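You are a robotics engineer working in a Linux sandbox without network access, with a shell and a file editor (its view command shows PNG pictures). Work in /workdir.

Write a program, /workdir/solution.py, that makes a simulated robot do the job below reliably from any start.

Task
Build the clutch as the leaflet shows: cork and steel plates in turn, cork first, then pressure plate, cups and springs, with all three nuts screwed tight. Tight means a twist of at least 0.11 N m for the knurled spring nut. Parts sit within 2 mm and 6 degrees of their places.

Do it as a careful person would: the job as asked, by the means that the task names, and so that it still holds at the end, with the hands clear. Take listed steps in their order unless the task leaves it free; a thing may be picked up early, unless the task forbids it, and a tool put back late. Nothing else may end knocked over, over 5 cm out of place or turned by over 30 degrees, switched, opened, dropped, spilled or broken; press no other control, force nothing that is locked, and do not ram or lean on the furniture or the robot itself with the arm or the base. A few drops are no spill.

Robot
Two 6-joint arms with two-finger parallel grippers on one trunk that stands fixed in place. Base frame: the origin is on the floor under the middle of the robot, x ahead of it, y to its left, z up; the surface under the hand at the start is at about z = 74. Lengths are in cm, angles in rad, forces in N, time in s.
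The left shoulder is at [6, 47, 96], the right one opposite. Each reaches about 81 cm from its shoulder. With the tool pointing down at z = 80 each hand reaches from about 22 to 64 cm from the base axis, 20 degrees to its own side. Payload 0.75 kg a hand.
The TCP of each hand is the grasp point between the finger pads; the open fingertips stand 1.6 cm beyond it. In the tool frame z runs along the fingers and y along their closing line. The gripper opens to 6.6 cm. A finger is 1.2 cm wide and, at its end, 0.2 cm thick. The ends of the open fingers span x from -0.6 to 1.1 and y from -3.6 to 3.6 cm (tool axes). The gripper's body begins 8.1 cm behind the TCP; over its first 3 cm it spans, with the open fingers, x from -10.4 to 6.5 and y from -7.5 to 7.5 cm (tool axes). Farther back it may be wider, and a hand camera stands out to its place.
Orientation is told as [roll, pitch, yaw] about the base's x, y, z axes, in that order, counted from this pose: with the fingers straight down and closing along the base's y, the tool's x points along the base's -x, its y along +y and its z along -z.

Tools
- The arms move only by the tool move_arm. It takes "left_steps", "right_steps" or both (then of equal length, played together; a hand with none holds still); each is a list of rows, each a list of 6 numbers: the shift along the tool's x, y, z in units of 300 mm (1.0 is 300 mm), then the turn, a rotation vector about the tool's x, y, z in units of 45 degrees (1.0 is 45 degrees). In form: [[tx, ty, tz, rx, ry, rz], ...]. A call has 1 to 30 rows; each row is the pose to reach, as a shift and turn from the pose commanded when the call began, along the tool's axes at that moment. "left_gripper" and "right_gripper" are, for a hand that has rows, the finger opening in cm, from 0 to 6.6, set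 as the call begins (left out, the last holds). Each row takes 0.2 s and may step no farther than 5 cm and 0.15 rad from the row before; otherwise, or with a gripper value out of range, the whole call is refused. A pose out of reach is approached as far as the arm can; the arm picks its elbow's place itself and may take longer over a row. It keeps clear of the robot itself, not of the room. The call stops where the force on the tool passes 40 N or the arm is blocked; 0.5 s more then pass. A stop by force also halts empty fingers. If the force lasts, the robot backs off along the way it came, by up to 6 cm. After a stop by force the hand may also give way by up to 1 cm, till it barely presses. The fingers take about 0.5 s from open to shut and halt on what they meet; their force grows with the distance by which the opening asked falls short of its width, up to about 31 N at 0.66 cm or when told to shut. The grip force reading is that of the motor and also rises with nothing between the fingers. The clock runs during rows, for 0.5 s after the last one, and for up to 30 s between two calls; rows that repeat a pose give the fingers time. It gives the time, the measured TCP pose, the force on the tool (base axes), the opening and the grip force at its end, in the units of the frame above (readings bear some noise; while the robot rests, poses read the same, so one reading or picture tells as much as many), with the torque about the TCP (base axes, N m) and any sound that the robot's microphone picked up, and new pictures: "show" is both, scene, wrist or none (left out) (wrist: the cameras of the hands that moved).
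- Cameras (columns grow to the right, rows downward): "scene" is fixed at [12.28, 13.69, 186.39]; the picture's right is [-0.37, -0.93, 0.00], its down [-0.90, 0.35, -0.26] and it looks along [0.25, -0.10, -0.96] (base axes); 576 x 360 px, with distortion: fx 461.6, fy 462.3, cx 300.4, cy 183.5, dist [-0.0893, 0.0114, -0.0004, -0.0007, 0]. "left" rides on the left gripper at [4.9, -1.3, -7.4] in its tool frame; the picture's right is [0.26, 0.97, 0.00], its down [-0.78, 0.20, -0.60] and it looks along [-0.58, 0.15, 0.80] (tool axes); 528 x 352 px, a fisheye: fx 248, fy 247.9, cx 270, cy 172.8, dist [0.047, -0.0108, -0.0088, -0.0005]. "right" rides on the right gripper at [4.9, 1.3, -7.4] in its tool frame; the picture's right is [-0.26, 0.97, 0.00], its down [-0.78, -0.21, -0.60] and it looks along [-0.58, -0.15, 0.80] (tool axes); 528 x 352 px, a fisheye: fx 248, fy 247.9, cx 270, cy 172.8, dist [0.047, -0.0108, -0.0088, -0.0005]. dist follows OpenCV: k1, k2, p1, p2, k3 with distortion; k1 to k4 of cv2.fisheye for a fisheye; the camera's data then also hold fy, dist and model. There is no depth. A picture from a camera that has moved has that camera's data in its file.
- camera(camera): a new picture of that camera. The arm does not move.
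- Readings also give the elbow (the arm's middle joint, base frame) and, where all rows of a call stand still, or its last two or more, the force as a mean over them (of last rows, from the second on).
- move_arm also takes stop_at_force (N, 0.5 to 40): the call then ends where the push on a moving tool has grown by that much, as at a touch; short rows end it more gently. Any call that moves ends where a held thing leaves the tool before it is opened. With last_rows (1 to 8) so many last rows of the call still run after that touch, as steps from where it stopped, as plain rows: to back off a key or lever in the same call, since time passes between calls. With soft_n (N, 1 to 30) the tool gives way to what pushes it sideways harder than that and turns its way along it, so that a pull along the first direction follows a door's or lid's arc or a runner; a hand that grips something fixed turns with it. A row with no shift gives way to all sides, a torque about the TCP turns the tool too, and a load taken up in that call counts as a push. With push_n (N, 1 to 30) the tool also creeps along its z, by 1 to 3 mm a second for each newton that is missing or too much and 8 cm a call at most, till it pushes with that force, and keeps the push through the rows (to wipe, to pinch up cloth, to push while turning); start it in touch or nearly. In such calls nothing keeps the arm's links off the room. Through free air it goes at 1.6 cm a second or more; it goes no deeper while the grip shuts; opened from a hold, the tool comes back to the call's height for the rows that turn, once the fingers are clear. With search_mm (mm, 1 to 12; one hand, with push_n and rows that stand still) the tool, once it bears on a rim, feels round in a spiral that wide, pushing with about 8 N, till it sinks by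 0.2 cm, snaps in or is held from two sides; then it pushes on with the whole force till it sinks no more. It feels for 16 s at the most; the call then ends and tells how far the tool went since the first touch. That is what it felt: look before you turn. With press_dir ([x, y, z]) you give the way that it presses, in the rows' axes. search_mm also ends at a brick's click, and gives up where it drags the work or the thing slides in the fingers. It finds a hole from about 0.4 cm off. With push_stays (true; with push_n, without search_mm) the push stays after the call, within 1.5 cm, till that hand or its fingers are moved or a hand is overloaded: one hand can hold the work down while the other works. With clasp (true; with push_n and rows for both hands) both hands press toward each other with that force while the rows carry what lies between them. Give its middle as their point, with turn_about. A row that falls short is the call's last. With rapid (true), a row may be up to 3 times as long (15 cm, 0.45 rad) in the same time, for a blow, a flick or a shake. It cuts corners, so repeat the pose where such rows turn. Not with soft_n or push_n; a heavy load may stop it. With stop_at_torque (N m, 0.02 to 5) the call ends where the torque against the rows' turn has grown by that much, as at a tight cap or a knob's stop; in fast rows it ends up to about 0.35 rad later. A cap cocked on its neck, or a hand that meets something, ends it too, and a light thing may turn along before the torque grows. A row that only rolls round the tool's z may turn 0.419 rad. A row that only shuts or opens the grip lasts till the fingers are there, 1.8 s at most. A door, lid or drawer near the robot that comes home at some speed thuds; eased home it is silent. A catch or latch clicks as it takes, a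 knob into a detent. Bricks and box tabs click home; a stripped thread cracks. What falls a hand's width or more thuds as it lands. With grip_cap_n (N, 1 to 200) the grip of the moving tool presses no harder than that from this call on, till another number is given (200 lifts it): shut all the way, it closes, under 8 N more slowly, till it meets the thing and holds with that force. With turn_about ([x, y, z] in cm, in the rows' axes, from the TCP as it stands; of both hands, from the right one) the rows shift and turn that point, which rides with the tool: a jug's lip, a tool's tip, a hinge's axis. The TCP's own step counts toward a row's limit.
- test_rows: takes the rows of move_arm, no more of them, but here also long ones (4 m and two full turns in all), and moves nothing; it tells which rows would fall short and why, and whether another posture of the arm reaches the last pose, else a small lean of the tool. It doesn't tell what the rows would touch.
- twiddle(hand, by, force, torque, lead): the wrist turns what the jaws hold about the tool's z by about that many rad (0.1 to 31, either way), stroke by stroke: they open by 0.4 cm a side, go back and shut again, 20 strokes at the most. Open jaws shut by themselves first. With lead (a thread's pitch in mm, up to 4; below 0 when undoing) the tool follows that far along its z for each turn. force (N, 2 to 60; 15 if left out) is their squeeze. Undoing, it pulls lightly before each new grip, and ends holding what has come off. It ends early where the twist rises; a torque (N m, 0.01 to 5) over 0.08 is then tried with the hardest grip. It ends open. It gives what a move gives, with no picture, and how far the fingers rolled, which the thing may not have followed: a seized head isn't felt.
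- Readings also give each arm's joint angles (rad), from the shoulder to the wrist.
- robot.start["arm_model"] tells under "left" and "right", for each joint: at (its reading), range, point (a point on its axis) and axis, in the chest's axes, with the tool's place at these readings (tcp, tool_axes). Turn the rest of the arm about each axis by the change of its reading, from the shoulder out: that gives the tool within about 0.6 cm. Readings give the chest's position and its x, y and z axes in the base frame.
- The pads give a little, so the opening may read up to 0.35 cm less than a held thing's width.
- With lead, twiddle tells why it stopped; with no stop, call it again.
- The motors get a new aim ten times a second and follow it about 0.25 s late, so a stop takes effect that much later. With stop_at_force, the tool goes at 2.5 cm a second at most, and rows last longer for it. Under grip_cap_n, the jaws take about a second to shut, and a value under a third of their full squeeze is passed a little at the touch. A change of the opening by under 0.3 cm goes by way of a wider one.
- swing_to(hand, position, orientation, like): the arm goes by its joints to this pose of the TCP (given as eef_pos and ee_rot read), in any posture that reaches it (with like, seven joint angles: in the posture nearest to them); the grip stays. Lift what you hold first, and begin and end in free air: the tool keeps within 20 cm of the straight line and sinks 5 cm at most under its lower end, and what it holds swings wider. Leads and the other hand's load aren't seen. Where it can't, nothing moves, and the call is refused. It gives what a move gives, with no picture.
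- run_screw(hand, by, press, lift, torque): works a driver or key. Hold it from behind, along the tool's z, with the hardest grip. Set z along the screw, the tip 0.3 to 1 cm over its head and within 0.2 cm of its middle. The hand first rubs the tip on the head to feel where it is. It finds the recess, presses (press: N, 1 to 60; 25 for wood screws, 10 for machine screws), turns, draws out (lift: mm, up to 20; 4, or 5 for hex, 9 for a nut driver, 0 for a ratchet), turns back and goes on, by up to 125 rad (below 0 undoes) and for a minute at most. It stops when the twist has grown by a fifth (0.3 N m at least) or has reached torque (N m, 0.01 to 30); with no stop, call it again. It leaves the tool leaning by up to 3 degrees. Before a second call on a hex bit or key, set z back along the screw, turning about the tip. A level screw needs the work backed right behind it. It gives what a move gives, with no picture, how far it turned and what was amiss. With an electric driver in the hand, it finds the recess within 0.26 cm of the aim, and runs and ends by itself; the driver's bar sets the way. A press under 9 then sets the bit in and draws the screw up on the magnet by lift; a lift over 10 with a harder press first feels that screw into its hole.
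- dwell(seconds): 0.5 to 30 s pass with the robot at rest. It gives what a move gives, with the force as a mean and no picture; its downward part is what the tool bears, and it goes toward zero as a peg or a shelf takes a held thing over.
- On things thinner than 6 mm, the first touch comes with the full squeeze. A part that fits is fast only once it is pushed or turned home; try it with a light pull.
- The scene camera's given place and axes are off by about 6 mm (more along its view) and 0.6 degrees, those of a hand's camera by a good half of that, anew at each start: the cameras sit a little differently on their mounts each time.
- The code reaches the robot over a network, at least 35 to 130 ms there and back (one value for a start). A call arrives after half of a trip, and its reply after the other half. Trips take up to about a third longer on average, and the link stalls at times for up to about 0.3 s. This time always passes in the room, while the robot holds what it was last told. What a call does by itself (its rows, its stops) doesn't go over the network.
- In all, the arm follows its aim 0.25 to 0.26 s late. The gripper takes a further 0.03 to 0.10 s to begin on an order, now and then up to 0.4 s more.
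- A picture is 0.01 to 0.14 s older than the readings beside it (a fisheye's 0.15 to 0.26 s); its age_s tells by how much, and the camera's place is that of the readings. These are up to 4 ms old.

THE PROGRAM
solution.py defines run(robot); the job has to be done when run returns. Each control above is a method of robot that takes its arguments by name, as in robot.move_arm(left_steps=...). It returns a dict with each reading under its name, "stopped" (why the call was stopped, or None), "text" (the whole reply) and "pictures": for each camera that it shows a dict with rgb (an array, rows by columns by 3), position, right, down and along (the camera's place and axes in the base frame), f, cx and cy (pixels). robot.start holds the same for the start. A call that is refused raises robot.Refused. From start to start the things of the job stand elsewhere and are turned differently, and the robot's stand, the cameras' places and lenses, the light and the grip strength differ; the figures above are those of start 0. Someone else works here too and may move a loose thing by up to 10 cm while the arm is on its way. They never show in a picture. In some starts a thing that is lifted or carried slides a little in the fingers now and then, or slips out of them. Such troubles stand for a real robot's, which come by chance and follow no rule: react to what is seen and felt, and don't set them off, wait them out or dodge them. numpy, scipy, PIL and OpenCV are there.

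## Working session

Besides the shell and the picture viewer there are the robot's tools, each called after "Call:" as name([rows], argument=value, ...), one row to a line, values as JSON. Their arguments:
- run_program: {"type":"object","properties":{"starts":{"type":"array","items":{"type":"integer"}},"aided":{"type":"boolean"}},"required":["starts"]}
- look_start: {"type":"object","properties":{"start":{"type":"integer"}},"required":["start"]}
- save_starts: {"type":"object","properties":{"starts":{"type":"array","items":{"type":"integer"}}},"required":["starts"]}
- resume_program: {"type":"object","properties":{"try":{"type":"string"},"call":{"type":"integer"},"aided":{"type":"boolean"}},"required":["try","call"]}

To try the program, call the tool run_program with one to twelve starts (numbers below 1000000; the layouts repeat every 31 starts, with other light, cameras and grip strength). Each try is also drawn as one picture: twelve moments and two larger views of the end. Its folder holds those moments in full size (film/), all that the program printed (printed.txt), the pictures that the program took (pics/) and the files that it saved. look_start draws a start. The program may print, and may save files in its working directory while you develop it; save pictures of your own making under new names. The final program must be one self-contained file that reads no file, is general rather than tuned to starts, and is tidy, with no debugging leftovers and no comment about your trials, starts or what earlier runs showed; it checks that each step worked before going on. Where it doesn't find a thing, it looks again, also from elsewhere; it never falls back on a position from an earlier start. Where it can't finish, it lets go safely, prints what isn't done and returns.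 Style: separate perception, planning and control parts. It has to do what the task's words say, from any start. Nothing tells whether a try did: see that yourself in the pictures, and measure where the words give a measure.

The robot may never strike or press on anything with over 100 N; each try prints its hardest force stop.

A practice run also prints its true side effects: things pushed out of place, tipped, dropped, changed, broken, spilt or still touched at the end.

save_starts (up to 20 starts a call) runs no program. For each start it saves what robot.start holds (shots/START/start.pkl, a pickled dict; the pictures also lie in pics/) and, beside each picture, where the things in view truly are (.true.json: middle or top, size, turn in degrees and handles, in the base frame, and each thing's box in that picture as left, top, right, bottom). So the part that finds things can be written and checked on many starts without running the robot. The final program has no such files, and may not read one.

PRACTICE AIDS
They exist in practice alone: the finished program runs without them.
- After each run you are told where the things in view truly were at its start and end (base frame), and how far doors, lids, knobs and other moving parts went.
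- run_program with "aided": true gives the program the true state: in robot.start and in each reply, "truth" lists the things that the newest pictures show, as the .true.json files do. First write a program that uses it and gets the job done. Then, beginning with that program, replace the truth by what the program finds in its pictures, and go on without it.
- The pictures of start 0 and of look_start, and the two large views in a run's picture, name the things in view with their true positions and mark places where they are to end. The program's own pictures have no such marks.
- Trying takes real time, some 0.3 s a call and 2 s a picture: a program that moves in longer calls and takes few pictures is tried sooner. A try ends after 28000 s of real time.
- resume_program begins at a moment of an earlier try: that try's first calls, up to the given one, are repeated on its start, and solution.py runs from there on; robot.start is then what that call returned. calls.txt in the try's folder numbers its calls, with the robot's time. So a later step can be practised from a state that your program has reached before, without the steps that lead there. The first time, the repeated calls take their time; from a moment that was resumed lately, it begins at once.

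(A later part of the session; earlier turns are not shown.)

```bash
cd /workdir; sed -n 195,490p src/b_shapes.py
```

```text
        return everything(joined([line(corners[k - 1], corners[k], 40) for k in range(4)]))

    def distance(self, points):
        return box_distance(apply(inverse(self.board()), points),
                            (0, -self.half_width, -10), (25, self.half_width, self.length))


class Part:
    """What the loose parts share: they are round and reach from `bottom` to `top` along their z."""

    let_go = 0.5

    def hides(self, points, eye):
        """Whether the part lies between each point and the eye."""
        hidden = np.zeros(len(points), bool)
        for height in np.linspace(self.bottom, self.top, 2 + int((self.top - self.bottom) / 0.5)):
            between = (height - points[:, 2]) * np.sign(eye[2] - height) > 0.08
            hidden |= between & (self.distance(sight_at(points, eye, height)) < 0.08)
        return hidden

    def hulls(self):
        return [self.extent()]

    def extent(self):
        """Points round the part's widest."""
        return np.concatenate([arc(self.size - 0.3, height, 12)[0] for height in (self.bottom, self.top)])


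class Plate(Part):
    """What the plates share; a plate's frame lies on its top, and `redness` is the range of that tone there."""

    size, top, reversible, drop, close_look = 5.7, 0.0, False, 0.1, 20
    most_hang, touch_radius = 0.35, 4.3

    @property
    def bottom(self):
        return -self.thick

    def outline(self):
        return joined([arc(self.inner, 0, 60), arc(self.outer, 0, 80)])

    def face(self):
        """Points on the top of the ring that all plates have."""
        return np.concatenate([arc(radius, 0, 72)[0] for radius in (4.1, 4.4, 4.7)])

    def distance(self, points):
        return np.maximum(cylinder_distance(points, self.outer, -self.thick, 0),
                          self.inner - np.hypot(points[:, 0], points[:, 1]))


class CorkPlate(Plate):
    """A ring with six outer tabs and eighteen cork pads."""

    name, symmetry, redness = "cork plate", 6, (0.2, 0.85)
    inner, outer, thick = 3.75, 5.08, 0.3
    tab_end, tab_half_width = 5.56, 0.585
    pad_inner, pad_outer, pad_half_angle = 3.76, 5.04, 8 * DEG

    def edges(self, eye):
        half, inside, outside = self.pad_half_angle, self.pad_inner, self.pad_outer
        pad = [arc(outside, 0, 4, -half, half), arc(inside, 0, 3, -half, half)]
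        pad += [line((inside + 0.1) * heading(a), (outside - 0.1) * heading(a), 3) for a in (-half, half)]
        width, level = self.tab_half_width, -0.08
        tab = [arc(self.tab_end, level, 5, -0.08, 0.08)]
        tab += [line((outside + 0.1, y, level), (self.tab_end - 0.1, y, level), 2) for y in (-width, width)]
        return everything(joined([repeated(pad, 18), repeated(tab, 6)]))


class SteelPlate(Plate):
    """A ring with six inner teeth."""

    name, symmetry, redness, let_go = "steel plate", 6, (-0.4, 0.2), 0.7
    inner, outer, thick = 3.61, 4.955, 0.2
    tooth_end, tooth_half_width = 3.31, 0.4

    def edges(self, eye):
        width = self.tooth_half_width
        sector = [arc(self.inner, 0, 14, 0.16, np.pi / 3 - 0.16), arc(self.tooth_end, 0, 5, -0.09, 0.09),
                  arc(self.outer, 0, 22, 0, np.pi / 3)]
        sector += [line((self.tooth_end + 0.05, y, 0), (self.inner - 0.08, y, 0), 3) for y in (-width, width)]
        return everything(repeated(sector, 6))


class PressurePlate(Plate):
    """A red disc with three holes and a knob."""

    name, symmetry, redness, most_hang = "pressure plate", 3, (0.85, 3.0), 0.5
    inner, outer, thick = 1.0, 5.1, 0.38
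    hole, hole_circle, knob, top = 0.84, 2.11, 0.6, 1.2

    def holes(self):
        return np.array([self.hole_circle * heading(k * 2 * np.pi / 3) for k in range(3)])

    def outline(self):
        return arc(self.outer, 0, 90)

    def distance(self, points):
        off_holes = np.linalg.norm(points[:, None, :2] - self.holes()[:, :2], axis=2).min(axis=1)
        return np.minimum(np.maximum(cylinder_distance(points, self.outer, -self.thick, 0), self.hole - off_holes),
                          cylinder_distance(points, self.knob, 0, self.top))

    def edges(self, eye):
        holes = repeated([arc(self.hole, 0, 24, centre=(self.hole_circle, 0))], 3)
        points, tangents = joined([arc(self.outer, 0, 90), holes])
        rim = np.arange(len(points)) < 90
        outward = np.c_[tangents[:, 1], -tangents[:, 0]] * np.where(rim, 1, -1)[:, None]
        side_shows = np.sum(outward * (eye - points)[:, :2], axis=1) > 0
        points[side_shows, 2] = -self.thick
        seen = np.ones(len(points), bool)
        for height in (0.4, 0.8, self.top):
            seen &= np.hypot(*sight_at(points, eye, height)[:, :2].T) > self.knob + 0.1
        return points, tangents, seen


class Basket:
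    """The slotted basket with hub and studs on its blue base; its frame lies on the table."""

    name, symmetry, size = "clutch basket", 1, 12.0
    base_x, base_y, base_top = 7.6, 6.8, 1.5
    gear, floor = 6.4, 4.2
    wall_inner, wall_outer, wall_top, wall_shoulder = 5.21, 5.6, 6.73, 6.6
    slot_half_width, slot_mouth = 0.66, 0.95
    hub_inner, hub_outer, hub_top, hub_ribs = 3.03, 3.3, 5.95, 3.62
    stud, stud_circle, stud_top, first_stud = 0.25, 2.11, 8.6, np.pi / 2

    def __init__(self):
        self.mounted = []

    @property
    def level(self):
        """The height of the plates put in so far."""
        return max([self.floor] + [part.pose[2, 3] for part in self.mounted if isinstance(part.shape, Plate)])

    def studs(self):
        return np.array([self.stud_circle * heading(self.first_stud + k * 2 * np.pi / 3)[:2] for k in range(3)])

    def outline(self):
        return joined([arc(self.wall_outer, 0, 60), arc(self.wall_inner, 0, 40)])

    def hulls(self):
        base = itertools.product((-self.base_x, self.base_x), (-self.base_y, self.base_y), (0, self.base_top))
        return [np.array(list(base)), np.concatenate([arc(radius, height, 12)[0] for radius, height in (
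            (self.gear + 0.2, 2), (self.wall_outer + 0.2, self.wall_top), (self.stud_circle + 0.5, self.stud_top))])]

    def off_slot(self, points):
        """How far points lie from the middle of the nearest slot."""
        angle = wrap(np.arctan2(points[..., 1], points[..., 0]), np.pi / 3)
        return np.abs(np.hypot(points[..., 0], points[..., 1]) * np.sin(angle))

    def foot_distance(self, points):
        return np.minimum(box_distance(points, (-self.base_x, -self.base_y, 0), (self.base_x, self.base_y, self.base_top)),
                          cylinder_distance(points, self.gear + 0.2, 0, self.floor))

    def distance(self, points):
        """A rough distance, for a hand that passes by."""
        return np.minimum.reduce([self.foot_distance(points), cylinder_distance(points, self.wall_outer, 0, self.wall_top),
                                  cylinder_distance(points, self.stud_circle + 0.8, 0, self.stud_top + 0.5)])

    def close_distance(self, points, but=None):
        """The distance for fingers that reach in; `but` leaves out one stud with what is on it."""
        radius = np.hypot(points[:, 0], points[:, 1])
        wall = np.maximum.reduce([cylinder_distance(points, self.wall_outer, 0, self.wall_top),
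                                  self.wall_inner - radius, self.slot_half_width + 0.1 - self.off_slot(points)])
        hub = np.maximum(cylinder_distance(points, self.hub_outer, 0, self.hub_top), self.hub_inner - radius)
        others = [centre for k, centre in enumerate(self.studs()) if k != but]
        studs = [cylinder_distance(points - (*centre, 0), self.stud, 0, self.stud_top) for centre in others]
        parts = [part.shape.distance(apply(inverse(part.pose), points)) for part in self.mounted
                 if but is None or np.hypot(*(part.pose[:2, 3] - self.studs()[but])) > 1]
        return np.minimum.reduce([wall, hub, self.foot_distance(points)] + studs + parts)

    def stud_edges(self, eye, lowest):
        pieces = []
        for centre in self.studs():
            pieces += [flanks(eye, self.stud, lowest, self.stud_top - 0.2, 8, centre),
                       arc(self.stud, self.stud_top, 8, centre=centre)]
        return joined(pieces)

    def wall_edges(self):
        mouth, half = self.slot_mouth / self.wall_outer + 0.02, self.slot_half_width
        sector = [arc(self.wall_outer, self.wall_top, 20, mouth, np.pi / 3 - mouth),
                  arc(self.wall_inner, self.wall_shoulder, 8, mouth, np.pi / 3 - mouth)]
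        for radius, y in itertools.product((self.wall_inner, self.wall_outer), (-half, half)):
            x = np.sqrt(radius ** 2 - y ** 2)
            sector.append(line((x, y, self.floor + 0.1), (x, y, self.wall_shoulder - 0.1), 6))
        return repeated(sector, 6)

    def solid(self, points):
        radius, height = np.hypot(points[..., 0], points[..., 1]), points[..., 2]
        top = np.interp(radius, (self.wall_inner, self.wall_outer), (self.wall_shoulder, self.wall_top))
        wall = ((radius > self.wall_inner + 0.02) & (radius < self.wall_outer - 0.02)
                & (height < top - 0.02) & (self.off_slot(points) > self.slot_half_width + 0.02))
        hub = (radius > self.hub_inner + 0.02) & (radius < self.hub_outer - 0.02) & (height < self.hub_top - 0.02)
        pack = (radius < self.wall_inner) & (height < self.level - 0.1)
        return wall | hub | pack | ((radius < self.gear) & (height < self.floor - 0.1))

    def hides(self, points, eye):
        sight = (eye - points) / np.maximum(eye[2] - points[:, 2:], 1.0)
        rises = np.linspace(0.2, 2.45, 22) ** 2
        hidden = self.solid(points[:, None] + rises[None, :, None] * sight[:, None]).any(axis=1)
        return hidden | screened(self.mounted[7:], np.eye(4), points, eye)

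    def edges(self, eye):
        points, tangents = joined([
            rectangle((-self.base_x, -self.base_y), (self.base_x, self.base_y), self.base_top, 24),
            self.wall_edges(), self.stud_edges(eye, 6.0),
            arc(self.hub_inner, self.hub_top, 60), arc(self.hub_outer, self.hub_top, 60)])
        return points, tangents, ~self.hides(points, eye)


class Sleeve(Part):
    """What cups, springs and nuts share: a round body with a bore; its frame lies at its middle.

    profile() gives the barrels (radius, low, high) that make the body and the circles (radius, height)
    that show on its outside; `tint` is the range of its redness and yellowness.
    """

    size, symmetry, close_look = 1.5, 0, 14
    most_hang, touch_radius = 0.7, 0.9

    @property
    def top(self):
        return self.length / 2

    @property
    def bottom(self):
        return -self.length / 2

    def rests(self):
        """The poses in which the part can stand or lie on a level at height zero."""
        ends = [pose(rot_x(flip), self.top * UP) for flip in ((0,) if self.reversible else (0, np.pi))]
        lying = rot_y(np.pi / 2 - (self.rim - self.radius) / (self.length - 0.2))
        return ends + [pose(rot_z(yaw) @ lying, (self.rim + self.radius) / 2 * UP)
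                       for yaw in np.arange(0, 180 if self.reversible else 360, 15) * DEG]

    def edges(self, eye):
        barrels, circles = self.profile()
        bearing = np.arctan2(eye[1], eye[0])
        points, tangents = joined([arc(radius, height, 28, bearing, bearing + 2 * np.pi) for radius, height in circles] + [
            flanks(eye, radius, low + 0.1, high - 0.1, int(6 * (high - low))) for radius, low, high in barrels
            if high - low > 0.4])
        probes = points[:, None] + np.arange(0.35, 1.8, 0.15)[:, None] ** 2 * unit(eye - points)[:, None]
        seen = np.min([cylinder_distance(probes, *barrel) for barrel in barrels], axis=(0, 2)) > -0.015
        upper = eye[2] > 0
        end, bore = (self.top, self.bore) if upper else (self.bottom, self.lower_bore)
        mouth = arc(bore, end, 24)
        hole = arc(self.lower_bore if upper else self.bore, -end + self.floor, 16)
        return joined([(points, tangents, seen), (*mouth, np.full(24, abs(eye[2]) > 0.25 * np.linalg.norm(eye))),
                       (*hole, np.hypot(*sight_at(hole[0], eye, end)[:, :2].T) < bore - 0.1)])

    def distance(self, points):
        return cylinder_distance(points, self.rim, self.bottom, self.top)


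class Cup(Sleeve):
    """A grey cup with a flange at its top and a hole in its floor."""

    name, reversible = "spring cup", False
    radius, rim, length, bore, lower_bore, bevel, flange, floor = 0.8, 1.045, 2.0, 0.735, 0.335, 0.08, 0.15, 0.12
    grip, drop = 0.1, 0.8
    tint = (-0.15, -0.12), (0.06, 0.1)

    def profile(self):
        return ([(self.radius, self.bottom + self.bevel, self.top), (self.rim, self.top - self.flange, self.top)],
                [(self.rim, self.top - 0.01), (self.radius - self.bevel, self.bottom)])


class Spring(Sleeve):
    """A green coil."""

    name, reversible = "spring", True
    radius, rim, length, bore, lower_bore, bevel, floor = 0.62, 0.62, 3.0, 0.475, 0.475, 0.12, 0.0
    grip, drop = 0.45, 1.3
    tint = (-2.0, 0.05), (-0.25, 0.7)

    def profile(self):
        high = self.top - self.bevel
        return [(self.radius, -high, high)], [(self.radius, high), (self.radius, -high)]


class Nut(Sleeve):
    """A brass nut: a knurled barrel over a plain collar."""

    name, reversible = "nut", False
    radius, rim, length, bore, lower_bore, bevel, floor = 0.73, 0.73, 1.6, 0.34, 0.34, 0.085, 0.0
    collar, shoulder = 0.665, -0.255
    grip, drop, most_hang = 0.45, 0.0, np.inf
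    tint = (0.1, 0.52), (0.55, 2.0)

    def profile(self):
        face = self.radius - self.bevel
        return ([(self.radius, self.shoulder, self.top - self.bevel), (self.collar, self.bottom, self.top)],
                [(face, self.top), (self.radius, self.shoulder), (self.collar, self.bottom)])
```

```bash
cd /workdir; sed -n 1,165p src/c_vision.py
```

```text
# --------------------------------------------------------------------------
# Perception: pictures, and fitting shapes to them
# --------------------------------------------------------------------------

Fit = namedtuple("Fit", "pose information support count")
WIDE_SPREADS = (8, 6, 5, 4, 3, 2, 1.5, 1, 0.8)


class Picture:
    """One picture of a hand's fisheye camera, taken from the pose `camera`."""

    def __init__(self, data, camera):
        self.camera = camera
        self.focal = np.array([data["f"], data["fy"]], np.float32)
        self.centre = np.array([data["cx"], data["cy"]], np.float32)
        self.lens = [float(k) for k in data["dist"]]
        self.colour = cv2.GaussianBlur(data["rgb"].astype(np.float32), (0, 0), 0.5)
        self.slope_x = cv2.Scharr(self.colour, -1, 1, 0, scale=1 / 32)
        self.slope_y = cv2.Scharr(self.colour, -1, 0, 1, scale=1 / 32)
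        lit = (data["rgb"].max(axis=2) > 12).astype(np.uint8)
        rim = cv2.convexHull(cv2.findNonZero(cv2.erode(lit, np.ones((3, 3), np.uint8))))
        self.free = cv2.fillConvexPoly(np.zeros_like(lit), rim, 1)
        self.free = cv2.erode(self.free, np.ones((5, 5), np.uint8), borderValue=0)
        grain = np.linalg.norm(self.slope_x, axis=2)[self.free > 0]
        self.faint = max(3.0, 3.0 * np.percentile(grain, 40))
        self.directions = {}

    def distorted(self, angle):
        square, k = angle * angle, self.lens
        return 1 + square * (k[0] + square * (k[1] + square * (k[2] + square * k[3])))

    def pixels(self, points):
        """Pixels of points given in the camera's frame."""
        radius = np.hypot(points[..., 0], points[..., 1]) + 1e-9
        angle = np.minimum(np.arctan2(radius, points[..., 2]), 1.35)
        return points[..., :2] * (angle * self.distorted(angle) / radius)[..., None] * self.focal + self.centre

    def project(self, points):
        """Pixels of points given in the base frame."""
        return self.pixels(apply(inverse(self.camera), points))

    def rays(self, pixels):
        """Directions of pixels in the base frame."""
        flat = (np.asarray(pixels, float) - self.centre) / self.focal
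        radius = np.linalg.norm(flat, axis=-1) + 1e-9
        angle = radius
        for _ in range(6):
            angle = radius / self.distorted(np.minimum(angle, 1.35))
        rays = np.concatenate([flat * (np.sin(angle) / radius)[..., None], np.cos(angle)[..., None]], -1)
        return rays @ self.camera[:3, :3].T

    def on_level(self, pixels, height):
        """Where pixels lie if they show something at this height."""
        rays = self.rays(pixels)
        length = (height - self.camera[2, 3]) / np.minimum(rays[..., 2], -1e-3)
        return self.camera[:3, 3] + rays * length[..., None]

    def eye_in(self, frame):
        return apply(inverse(frame), self.camera[:3, 3])

    def hide(self, hull, margin=3):
        """Leaves out what a convex body, given by its corners in the base frame, covers."""
        share = np.linspace(0, 1, 4)[:, None, None, None]
        points = hull[None, :, None] * share + hull[None, None, :] * (1 - share)
        outline = cv2.convexHull(np.round(self.project(points.reshape(-1, 3))).astype(np.int32))
        cv2.fillConvexPoly(self.free, outline, 0)
        cv2.polylines(self.free, [outline], True, 0, 2 * margin)

    def shows(self, pixels):
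        return sample(self.free, pixels, cv2.INTER_NEAREST) > 0

    def edge_directions(self, blur):
        if blur not in self.directions:
            self.directions[blur] = edge_directions(self.slope_x, self.slope_y, self.free, self.faint, blur)
        return self.directions[blur]


class LevelView:
    """A patch of a picture laid out on a level plane: rows run along x, columns along y."""

    def __init__(self, picture, centre, reach, pitch):
        count = int(reach / pitch)
        steps = np.arange(-count, count + 1, dtype=np.float32) * pitch
        self.points = np.stack(np.broadcast_arrays(
            centre[0] + steps[:, None], centre[1] + steps[None, :], np.float32(centre[2])), -1).astype(np.float32)
        pixels = picture.project(self.points)
        self.pitch, self.faint = pitch, picture.faint
        self.free = picture.shows(pixels).astype(np.float32)
        sight = picture.camera[:3, 3] - self.points
        distance = np.linalg.norm(sight, axis=2)
        self.clear = (self.free > 0) & (distance < 48) & (sight[..., 2] > 0.55 * distance)
        shrink = pitch * picture.focal[0] / np.linalg.norm(picture.camera[:3, 3] - centre)
        self.colour = sample(cv2.GaussianBlur(picture.colour, (0, 0), 0.3 * shrink + 0.1), pixels)

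    def matches(self, outline, yaws, blur, count):
        """The poses at which a flat line drawing best matches the picture's edges."""
        field = edge_directions(cv2.Scharr(self.colour, -1, 0, 1, scale=1 / 32),
                                cv2.Scharr(self.colour, -1, 1, 0, scale=1 / 32),
                                self.free, self.faint, blur / self.pitch)
        layers = [np.ascontiguousarray(field[..., 0]), np.ascontiguousarray(field[..., 1]), self.free]
        scores = []
        for yaw in yaws:
            points, tangents = (rows @ rot_z(yaw).T for rows in outline)
            cells = np.round(points[:, :2] / self.pitch).astype(int)
            half = np.abs(cells).max(axis=0)
            stencil = np.zeros((3, *(2 * half + 1)), np.float32)
            x, y = tangents[:, 0], tangents[:, 1]
            for layer, values in zip(stencil, (y * y - x * x, -2 * x * y, 1)):
                np.add.at(layer, tuple((cells + half).T), values)
            even, odd, shown = (cv2.filter2D(layer, -1, kernel, borderType=cv2.BORDER_CONSTANT)
                                for layer, kernel in zip(layers, stencil))
            scores.append((even + odd) / (shown + 0.4 * len(points)))
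        best, which = np.max(scores, axis=0), np.argmax(scores, axis=0)
        return [(best[cell], flat_pose(*self.points[cell], yaws[which[cell]]))
                for cell in peaks_of(best, max(2.4 * blur, 0.7) / self.pitch, count)]

    def blobs(self, tints):
        """For each tint, how much each place is a small spot of it that stands out on all sides."""
        tones = tones_of(cv2.GaussianBlur(self.colour, (0, 0), 0.25 / self.pitch))
        contrast = np.inf
        for angle in np.arange(8) * np.pi / 8:
            shift = np.round(1.7 * heading(angle)[:2] / self.pitch).astype(int)
            sides = [np.linalg.norm(tones - np.roll(tones, side * shift, (0, 1)), axis=2) for side in (-1, 1)]
            contrast = np.minimum(contrast, 0.7 * np.minimum(*sides) + 0.3 * np.maximum(*sides))
        return np.array([np.where(self.clear, contrast * likeness(tones, tint), np.nan) for tint in tints], np.float32)


def tones_of(colour):
    """Lightness, redness and yellowness; the last two do not change with the light's strength."""
    red, green, blue = np.moveaxis(np.log(colour + 15), -1, 0)
    return np.stack([0.5 * green, 1.5 * (red - green), green - blue], -1)


def likeness(tones, tint):
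    """How well tones lie within a range of redness and yellowness."""
    excess = tones[..., 1:] - np.clip(tones[..., 1:], *np.float32(tint))
    return np.exp(-np.sum(excess ** 2, axis=-1) / (2 * 0.14 ** 2))


def peaks_of(scores, radius, count):
    """The cells of the highest local maxima."""
    peaks = np.argwhere(scores >= cv2.dilate(scores, disc(radius).astype(np.uint8)))
    return [tuple(cell) for cell in peaks[np.argsort(-scores[tuple(peaks.T)])][:count]]


def median_of(maps):
    """The median of some maps where they are not NaN, played down where few are."""
    ranked, count = np.sort(maps, axis=0), np.isfinite(maps).sum(axis=0)
    middle = np.take_along_axis(ranked, np.array([np.maximum(count - 1, 0) // 2, count // 2]), 0).mean(axis=0)
    return np.nan_to_num(middle * count / (count + 0.5)).astype(np.float32)


def edge_directions(slope_x, slope_y, free, faint, blur):
    """Cosine and sine of twice the direction across the edges, weighted by their presence."""
    xx, yy, xy = (np.einsum("ijk,ijk->ij", a, b) for a, b in (
        (slope_x, slope_x), (slope_y, slope_y), (slope_x, slope_y)))
    weight = free / (xx + yy + np.float32(2 * faint ** 2))
    return cv2.GaussianBlur(np.dstack([(xx - yy) * weight, 2 * xy * weight]), (0, 0), blur)


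def sample(image, pixels, method=cv2.INTER_LINEAR):
    grid = np.ascontiguousarray(pixels, np.float32)
    grid = grid.reshape(-1, 1, 2) if grid.ndim < 3 else grid.reshape(-1, *grid.shape[-2:])
    return cv2.remap(image, grid, None, method).reshape(pixels.shape[:-1] + image.shape[2:])
```

```bash
cd /workdir; cat src/e_scene.py src/m_survey.py
```

```text
# --------------------------------------------------------------------------
# Perception: what is where
# --------------------------------------------------------------------------

def standing(place):
    return flat_pose(place[0, 3], place[1, 3], TABLE, yaw_of(place))


def of_kind(things, shape):
    return [thing for thing in things if thing.shape.name == shape.name]


class Scene:
    """The things on the table as they were last seen."""

    WORKPLACE = (-20, -49), (22, 49)

    def __init__(self, start):
        self.calibration = Calibration(start)
        self.trays, self.basket, self.leaflet, self.parts = {}, None, None, []
        self.leads, self.basket_lost, self.basket_dragged, self.seat_unchecked = [], False, np.zeros(3), False

    def middle(self):
        """The frame on the table between the two trays."""
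        return blend(self.trays["left"].pose, self.trays["right"].pose, 0.5)

    def spot_tray(self, shot):
        """Looks for the tray on a hand's own side."""
        hand, side = shot.hand, SIDES[shot.hand]
        self.calibration.learn_mount(shot)
        if hand not in self.trays:
            picture = self.calibration.picture(shot)
            fit = find_tray(picture, Tray(side), np.array([48, 10 + 32 * side, TABLE]), 22)
            if merit(fit) > 0.45:
                self.trays[hand] = Thing(Tray(side), standing(fit.pose))
                self.calibration.note(shot, picture, self.trays[hand], fit)
                self.calibration.solve(4)
        return hand in self.trays

    def spot_basket(self, picture, centre, reach):
        shape = self.basket.shape if self.basket else Basket()
        fit = find_basket(picture, shape, centre, reach, self.basket and yaw_of(self.basket.pose))
        note('basket', tell(fit.pose), merit(fit))
        if merit(fit) > 0.38:
            self.basket, self.basket_lost = Thing(shape, standing(fit.pose)), False
        return merit(fit) > 0.38

    def spot_leaflet(self, picture):
        fit = find_leaflet(picture, Leaflet(), self.middle() @ flat_pose(18, 0, 0))
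        note('leaflet', tell(inverse(self.middle()) @ fit.pose), merit(fit))
        if merit(fit) > 0.4:
            self.leaflet = Thing(Leaflet(), standing(fit.pose))
        return merit(fit) > 0.4

    def calibrate(self, shot):
        """Betters the calibration by the fingertips, the trays and the basket in a shot."""
        self.calibration.learn_mount(shot)
        picture = self.calibration.picture(shot)
        rough = sum(sighting.hand == shot.hand for sighting in self.calibration.sightings) < 4
        for thing in [*self.trays.values(), *filter(None, [self.basket])]:
            if picture.shows(picture.project(apply(thing.pose, thing.shape.edges(picture.eye_in(thing.pose))[0]))
                             ).mean() > 0.35:
                fit = nearby_fit(picture, thing.shape, thing.pose, doubt(1, 1, 2, 2))
                if rough and thing is not self.basket:
                    fit = max(fit, find_tray(picture, thing.shape, thing.pose[:3, 3], 5), key=merit)
                if merit(fit) > (0.4 if thing is self.basket else 0.55):
                    self.calibration.note(shot, picture, thing, fit)
        self.calibration.solve(3 if rough else 1)

    def missing(self, shape):
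        """How many parts of a kind are neither in the basket nor known on the table."""
        return (len(of_kind(seats(self.basket.shape), shape))
                - len(of_kind(self.parts + self.basket.shape.mounted, shape)))

    def is_on_basket(self, part):
        return apart(part.pose, self.basket.pose) < Basket.wall_outer

    def lose(self, part):
        """Keeps only a lead to a part that is not as it was thought to be; over the basket it may be in its seat."""
        if part in self.parts:
            self.parts.remove(part)
        self.leads.append(part)
        self.seat_unchecked |= self.is_on_basket(part)

    def lying_on(self, part):
        """The known parts that lie on a plate; heights are seen too roughly to put a ring over the pressure plate."""
        def lies_on(other):
            if isinstance(other.shape, Sleeve):
                return apart(other.pose, part.pose) < part.shape.outer and other.pose[2, 3] > part.pose[2, 3] + 0.3
            favour = 0.7 * (isinstance(other.shape, PressurePlate) - isinstance(part.shape, PressurePlate))
            return (apart(other.pose, part.pose) < part.shape.outer + other.shape.outer + 0.2
                    and other.pose[2, 3] + favour > part.pose[2, 3])

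        return [other for other in self.parts if isinstance(part.shape, Plate) and other is not part and lies_on(other)]

    def things(self):
        return [*self.trays.values(), *filter(None, (self.basket, self.leaflet)), *self.parts]

    def support(self, points):
        """The height of the table or the tray under points."""
        return TABLE + Tray.top * np.any([box_distance(apply(inverse(tray.pose), points)[..., :2], *tray.shape.bounds()) < 0
                                          for tray in self.trays.values()], axis=0)

    def uncovered(self, shot):
        """A shot as a picture less what the basket, the leaflet and the known parts cover."""
        picture = self.calibration.picture(shot)
        for thing in [self.basket, self.leaflet, *self.parts]:
            for hull in thing.shape.hulls():
                picture.hide(apply(thing.pose, hull), 1)
        return picture

    def is_new(self, shape, place):
        """Whether a part at a place would be another than the known ones."""
        if isinstance(shape, Plate):
            return all(apart(place, other.pose) > 2.5 for other in of_kind(self.parts, shape) + [self.basket])
        return all(apart(place, other.pose) > 1.1 for other in self.parts if isinstance(other.shape, Sleeve))

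    def suspect_plates(self, shots, shape, centre, reach):
        """Places at which the shots seem to show a kind of plate, the likeliest first."""
        found = []
        for shot in shots:
            picture = self.calibration.picture(shot)
            for level in (TABLE + 0.6, TABLE + Tray.rail_top + 0.3):
                found += [(merit(fit), fit.pose) for fit in find_plates(
                    picture, shape, np.array([*centre[:2], level]), reach, 4, doubt(0.5, 0.6, 4, 4))]
        places = []
        for score, place in sorted(found, key=first, reverse=True):
            if score > 0.25 and self.is_new(shape, place) and all(apart(place, other[1]) > 2.5 for other in places):
                places.append((score, place))
        return places

    def suspect_sleeves(self, shots, shapes, centre, reach):
        """For each of some kinds of small part, the places at which the shots seem to show one."""
        maps = []
        for shot in shots:
            view = LevelView(self.uncovered(shot), np.array([*centre[:2], TABLE + Tray.top]), reach, 0.25)
            maps.append(view.blobs([shape.tint for shape in shapes]))
        beyond = box_distance(apply(inverse(self.middle()), view.points)[..., :2], *self.WORKPLACE)
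        spots = np.concatenate([tray.shape.spots() @ tray.pose[:2, :2].T + tray.pose[:2, 3] for tray in self.trays.values()])
        off_spots = np.linalg.norm(view.points[..., None, :2] - spots, axis=-1).min(axis=-1)
        weights, suspects = np.interp(beyond, (0, 6, 14), (1, 0.5, 0)) * np.interp(off_spots, (0.6, 1.4), (0.6, 1)), []
        for kind in np.swapaxes(maps, 0, 1):
            scores = cv2.GaussianBlur(median_of(kind), (0, 0), 1) * weights.astype(np.float32)
            suspects.append([(scores[cell], flat_pose(*view.points[cell]))
                             for cell in peaks_of(scores, 5, 8) if scores[cell] > 0.06])
        return suspects

    def identify(self, picture, shape, place):
        """The pose of a part that seems to be near a place, or None if it is not there."""
        if isinstance(shape, Plate):
            fits = [nearby_fit(picture, shape, place, doubt(0.5, 0.5, 3, 4), 1.0)]
            fits += find_plates(picture, shape, place[:3, 3], 1.5, 2, doubt(0.5, 0.5, 4, 4))
            fit = max(fits, key=merit)
        else:
            levels = {self.support(place[:3, 3] + 1.5 * heading(k * np.pi / 2)) for k in range(4)}
            fit = find_sleeve(picture, shape, [picture.on_level(picture.project(place[:3, 3]), level + 1) - UP
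                                               for level in levels])
        note('identify', shape.name, tell(fit.pose), '%.2f %d' % (fit.support, fit.count), true_near(shape, fit.pose))
        return fit.pose if is_there(picture, shape, fit) else None

    def local_fit(self, picture, shape, last, reach):
        """Fits a loose part within reach of its last place."""
        if isinstance(shape, Plate):
            prior = doubt(0.5, 0.2, 1.5, 4)
            return best_turned(picture, shape, nearby_fit(picture, shape, last, prior, reach), prior)
        height = self.support(last[:3, 3]) + (shape.rests()[-1][2, 3] if is_lying(last) else shape.top)
        guess = raised(last, height - last[2, 3]) if abs(height - last[2, 3]) < 0.5 else last
        return resting_fit(picture, shape, best_slid(picture, shape, guess, reach, 0.1)[1])

    def refit(self, picture, part, reach):
        """The pose of a part within reach of its last place, or None if it is not there."""
        fit = self.local_fit(picture, part.shape, part.pose, reach)
        note('sight', part.shape.name, tell(fit.pose), '%.2f %d' % (fit.support, fit.count), fit.pose[:3, 3] - part.pose[:3, 3], true_near(part.shape, fit.pose))
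        return fit.pose if is_there(picture, part.shape, fit, expected=True) else None

    def agreed_pose(self, pictures, shape, places):
        """Of the poses that some pictures gave for a small part, the one that all of them bear out best."""
        return max(places, key=lambda place: 0.1 * sum(place[:3, 2] @ other[:3, 2] > 0.9 for other in places) + sum(
            likelihood(picture, shape, self.local_fit(picture, shape, place, 0.5)) for picture in pictures))

    def refit_held(self, picture, tool, shape, held, firm):
        """Fits a part in the fingers anew; if it was `firm` there, only clear signs show that it has slid."""
        spreads = np.array([0.25, 0.06, 0.2, 1.5 * DEG, 3 * DEG, 1.5 * DEG])
        prior, passes = in_axes(np.diag(spreads ** -2), held[:3, :3]), (2, 1.5, 1, 0.8, 0.7)
        steps = np.arange(-0.5, 0.51, 0.1)
        poses = np.array([tool @ pose(None, (x, 0, z)) @ held for x in steps for z in steps[1::2]])
        start = poses[np.argmax(edge_scores(picture, shape, poses, 1.5))]
        loose = best_turned(picture, shape, fit_shape(picture, shape, tool @ held, prior, passes, start), prior)
        if not firm:
            return loose
        tight = fit_shape(picture, shape, tool @ held, 12 * prior, passes[2:])
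        return loose if loose.support > tight.support + 0.07 else tight

    def refit_basket(self, picture, screens=(), settled=False):
        """Fits the basket anew, and tells whether it is there; if `settled` it was just seen from about here."""
        basket = self.basket
        shape = Screened(basket.shape, basket.pose, screens, picture.camera)
        if settled:
            fit = fit_shape(picture, shape, basket.pose, doubt(0.08, 0.08, 0.3, 0.4), (1.5, 1, 0.8, 0.7))
        else:
            fit = nearby_fit(picture, shape, basket.pose, doubt(0.3, 0.2, 0.5, 1))
        if not settled and fit.support < 0.45:
            poses = slid(basket.pose, 1.6, 0.2, np.arange(-10, 11, 2.5) * DEG)
            wide = nearby_fit(picture, shape, poses[np.argmax(edge_scores(picture, shape, poses, 2))], doubt(0.3, 0.2, 0.5, 2), 0.3)
            fit = wide if merit(wide) > merit(fit) + 0.04 else fit
        note('  basket', '%.2f %d' % (fit.support, fit.count), tell(fit.pose), true_near(Basket, fit.pose))
        if fit.support > 0.36 and fit.count > 25:
            basket.pose = fit.pose
        return basket.pose is fit.pose

    def seat_fit(self, picture, seat):
        """The pose in the basket's frame of a part at or over its seat, level or tipped; None if it is not there."""
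        shape, frame = seat.shape, self.basket.pose
        if isinstance(shape, Plate):
            hub, wall = (max(top + shape.thick - seat.pose[2, 3], 0.35) for top in (Basket.hub_top, Basket.wall_top))
            tipped = [(0.63 * hub, hub / 7.8)] if isinstance(shape, SteelPlate) else [(0.5 * wall, wall / 10.3)]
            guesses = [raised(seat.pose, rise) for rise in (0, hub, wall)] + [
                raised(pose(turn(tilt * heading(k * np.pi / 3))) @ pose(seat.pose[:3, :3]), seat.pose[2, 3] + rise)
                for k in range(6) for rise, tilt in tipped + [((hub + wall) / 2, (wall - hub) / 8.3)]]
            astray = find_plates(picture, shape, apply(frame, (0, 0, Basket.wall_top)), 2.5, 2, doubt(0.4, 0.5, 6, 4))
            guesses += [inverse(frame) @ fit.pose for fit in astray if apart(fit.pose, frame) < 3]
            prior = doubt(0.2, 0.2, 2, 3)
        else:
            guesses = [raised(seat.pose, rise) for rise in ((-0.9, -0.6, -0.3) if isinstance(shape, Nut) else np.arange(0, 4.1, 0.4))]
            prior = doubt(0.1, 0.3, 2, 1)
        fits = [screened_fit(picture, shape, frame @ guess, prior, [self.basket]) for guess in guesses]
        note('  seat fits', np.array([merit(fit) for fit in fits]))
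        fit = best_turned(picture, shape, max(fits, key=merit), prior, [self.basket])
        note('  seat fit', tell(inverse(frame) @ fit.pose), '%.2f %d' % (fit.support, fit.count))
        return inverse(frame) @ fit.pose if is_mounted(picture, shape, fit, self.basket) else None
# --------------------------------------------------------------------------
# Control: looking the table over
# --------------------------------------------------------------------------

class Surveyor:
    """Finds the things on the table."""

    # Targets ahead of the table's middle and toward the hand's own side, distances, and turns of the wrist.
    TRAY_VIEWS = [(0, 29, 36, 0.0), (-12, 38, 30, -0.7), (0, 29, 28, -1.6), (0, 29, 28, 1.6)]
    TABLE_VIEWS = [(12, 42, 28, 0.7), (15, 22, 28, 0.0), (14, 4, 28, -0.5), (0, 10, 28, 0.0),
                   (-13, 2, 28, 0.5), (-15, 20, 28, 0.0)]
    EDGE_VIEWS = [(x, y, 22, spin) for x, spin in ((-17, 0.9), (17, -0.9)) for y in (42, 28, 14, 2)[::-x // 17]]

    def __init__(self, worker):
        self.worker, self.scene, self.refuted = worker, worker.scene, []

    def views(self, hand, views, offset=(0, 0)):
        """Looks at places on the table one after the other, and yields the shots."""
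        side = SIDES[hand]
        for x, y, distance, spin in views:
            target = apply(self.scene.middle(), (x + offset[0], side * (y + offset[1]), 1))
            if self.worker.look(target, distance, side * spin, hands=[hand]):
                yield self.worker.arm.shot()

    def find_tray(self, hand):
        if self.scene.spot_tray(self.worker.arms[hand].shot()):
            return
        for x, y in itertools.product((42, 52), (0, -14, 14)):
            if self.worker.look((x, 10 + 32 * SIDES[hand] + y, TABLE), 38, hands=[hand]):
                if self.scene.spot_tray(self.worker.arm.shot()):
                    return
        raise Setback("the %s tray was not found" % hand)

    def find_basket(self):
        for offset, hand in itertools.product(((0, 0), (-8, 0), (4, 8)), SIDES):
            for _ in self.views(hand, [(0, 0, 34, 0.0)], offset):
                if self.scene.spot_basket(self.worker.picture(), self.scene.middle()[:3, 3], 18):
                    return
        raise Setback("the basket was not found")

    def find_leaflet(self):
        for x, hand in itertools.product((-12, -18), SIDES):
            tool = self.scene.middle() @ pose(pointing(0, 15 * DEG), (x, 10 * SIDES[hand], 28))
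            if np.isfinite(self.worker.space.strain(hand, tool)):
                self.worker.use(hand)
                self.worker.go(tool, **SEE)
                if self.scene.spot_leaflet(self.worker.picture()):
                    return

    def survey(self):
        """Calibrates both arms while they look the table over, and gives their shots."""
        scene, shots = self.scene, []
        for hand in SIDES:
            self.find_tray(hand)
        scene.leaflet = Thing(Leaflet(), scene.middle() @ flat_pose(15, 0, 0))
        for hand in SIDES:
            for views in (self.TRAY_VIEWS, self.TABLE_VIEWS):
                for shot in self.views(hand, views):
                    scene.calibrate(shot)
                    shots.append(shot)
                if not scene.basket:
                    self.find_basket()
                    self.find_leaflet()
        scene.calibration.solve(3)
        return shots

    def take_stock(self):
        """Finds the furniture of the job, and as many of the parts as lie in plain view."""
        scene, shots = self.scene, self.survey()
        for shape, hand in ((PressurePlate(), "right"), (SteelPlate(), "right"), (CorkPlate(), "left")):
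            own = [shot for shot in shots if shot.hand == hand][:len(self.TRAY_VIEWS)]
            self.check(shape, scene.suspect_plates(own, shape, scene.trays[hand].pose[:3, 3], 14), 5)
        shapes = [Cup(), Nut(), Spring()]
        for shape, suspects in zip(shapes, scene.suspect_sleeves(shots, shapes, scene.middle()[:3, 3], 54)):
            self.check(shape, suspects)

    def check(self, shape, suspects, most=8, thorough=False):
        """Takes a close look at places that seem to show a part, as long as one of its kind is missing."""
        scene, is_plate = self.scene, isinstance(shape, Plate)
        ranked = [(score * 0.5 ** self.letdowns(shape, place), place) for score, place in suspects]
        for score, place in sorted(ranked, key=first, reverse=True)[:most]:
            letdowns = self.letdowns(shape, place)
            if scene.missing(shape) <= 0 or not scene.is_new(shape, place) or letdowns > 2:
                continue
            note('suspect', shape.name, '%.2f' % score, tell(place))
            found = place
            if not (is_plate and score > 0.55):
                picture = self.worker.look(place[:3, 3], shape.close_look, (0, 1.4, -1.4)[letdowns], 0 if is_plate else 0.45)
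                found = scene.identify(picture, shape, place) if picture else None
            if found is not None and not is_plate and (thorough or lean_of(found) > 0.5):
                found = self.review(shape, found, picture)
            if found is not None and scene.is_new(shape, found):
                scene.parts.append(Thing(shape, found))
            else:
                self.refuted.append(Thing(shape, place))

    def review(self, shape, place, picture):
        """The pose of a small part after two more looks at it from other sides."""
        others = [self.worker.look(place[:3, 3], shape.close_look, spin, slant) for spin, slant in ((1.6, 0.45), (-1.6, 0.1))]
        others = [other for other in others if other]
        places = [place] + [self.scene.identify(other, shape, place) for other in others]
        return self.scene.agreed_pose([picture] + others, shape, [place for place in places if place is not None])

    def letdowns(self, shape, place):
        """How often a close look at a place did not show a kind of part."""
        return sum(apart(place, other.pose) < 1.2 for other in of_kind(self.refuted, shape))

    def check_shots(self, shots, shape, centre, reach, most):
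        """Follows up what some shots seem to show of a kind of part; tells whether one more was found."""
        scene, before = self.scene, self.scene.missing(shape)
        if shots:
            self.check(shape, scene.suspect_plates(shots, shape, centre, reach) if isinstance(shape, Plate)
                       else scene.suspect_sleeves(shots, [shape], centre, reach)[0], most, thorough=True)
        return scene.missing(shape) < before

    def follow_lead(self, lead):
        """Looks for a part round the place where it was last seen."""
        shots, centre = [], np.array([*lead.pose[:2, 3], TABLE + Tray.top])
        for spin, distance in ((0, 26), (1.4, 26), (-1.4, 32)):
            if self.worker.look(centre, distance, spin, 0.25):
                shots.append(self.worker.arm.shot())
                if self.check_shots(shots, lead.shape, centre, distance - 11, 1 + len(shots)):
                    return True
        return False

    def follow_leads(self):
        while self.scene.leads:
            self.follow_lead(self.scene.leads.pop())

    def search(self, shape):
        """Looks the whole table over for a kind of part, from new places each time."""
        for offset, views in (((0, 0), self.EDGE_VIEWS), ((2, -3), self.TRAY_VIEWS + self.TABLE_VIEWS),
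                              ((-3, 5), self.EDGE_VIEWS + self.TRAY_VIEWS)):
            for hand in SIDES:
                centre = apply(self.scene.middle(), (0, 24 * SIDES[hand], 0))
                if self.check_shots(list(self.views(hand, views, offset)), shape, centre, 32, 5):
                    return True
        return False
```

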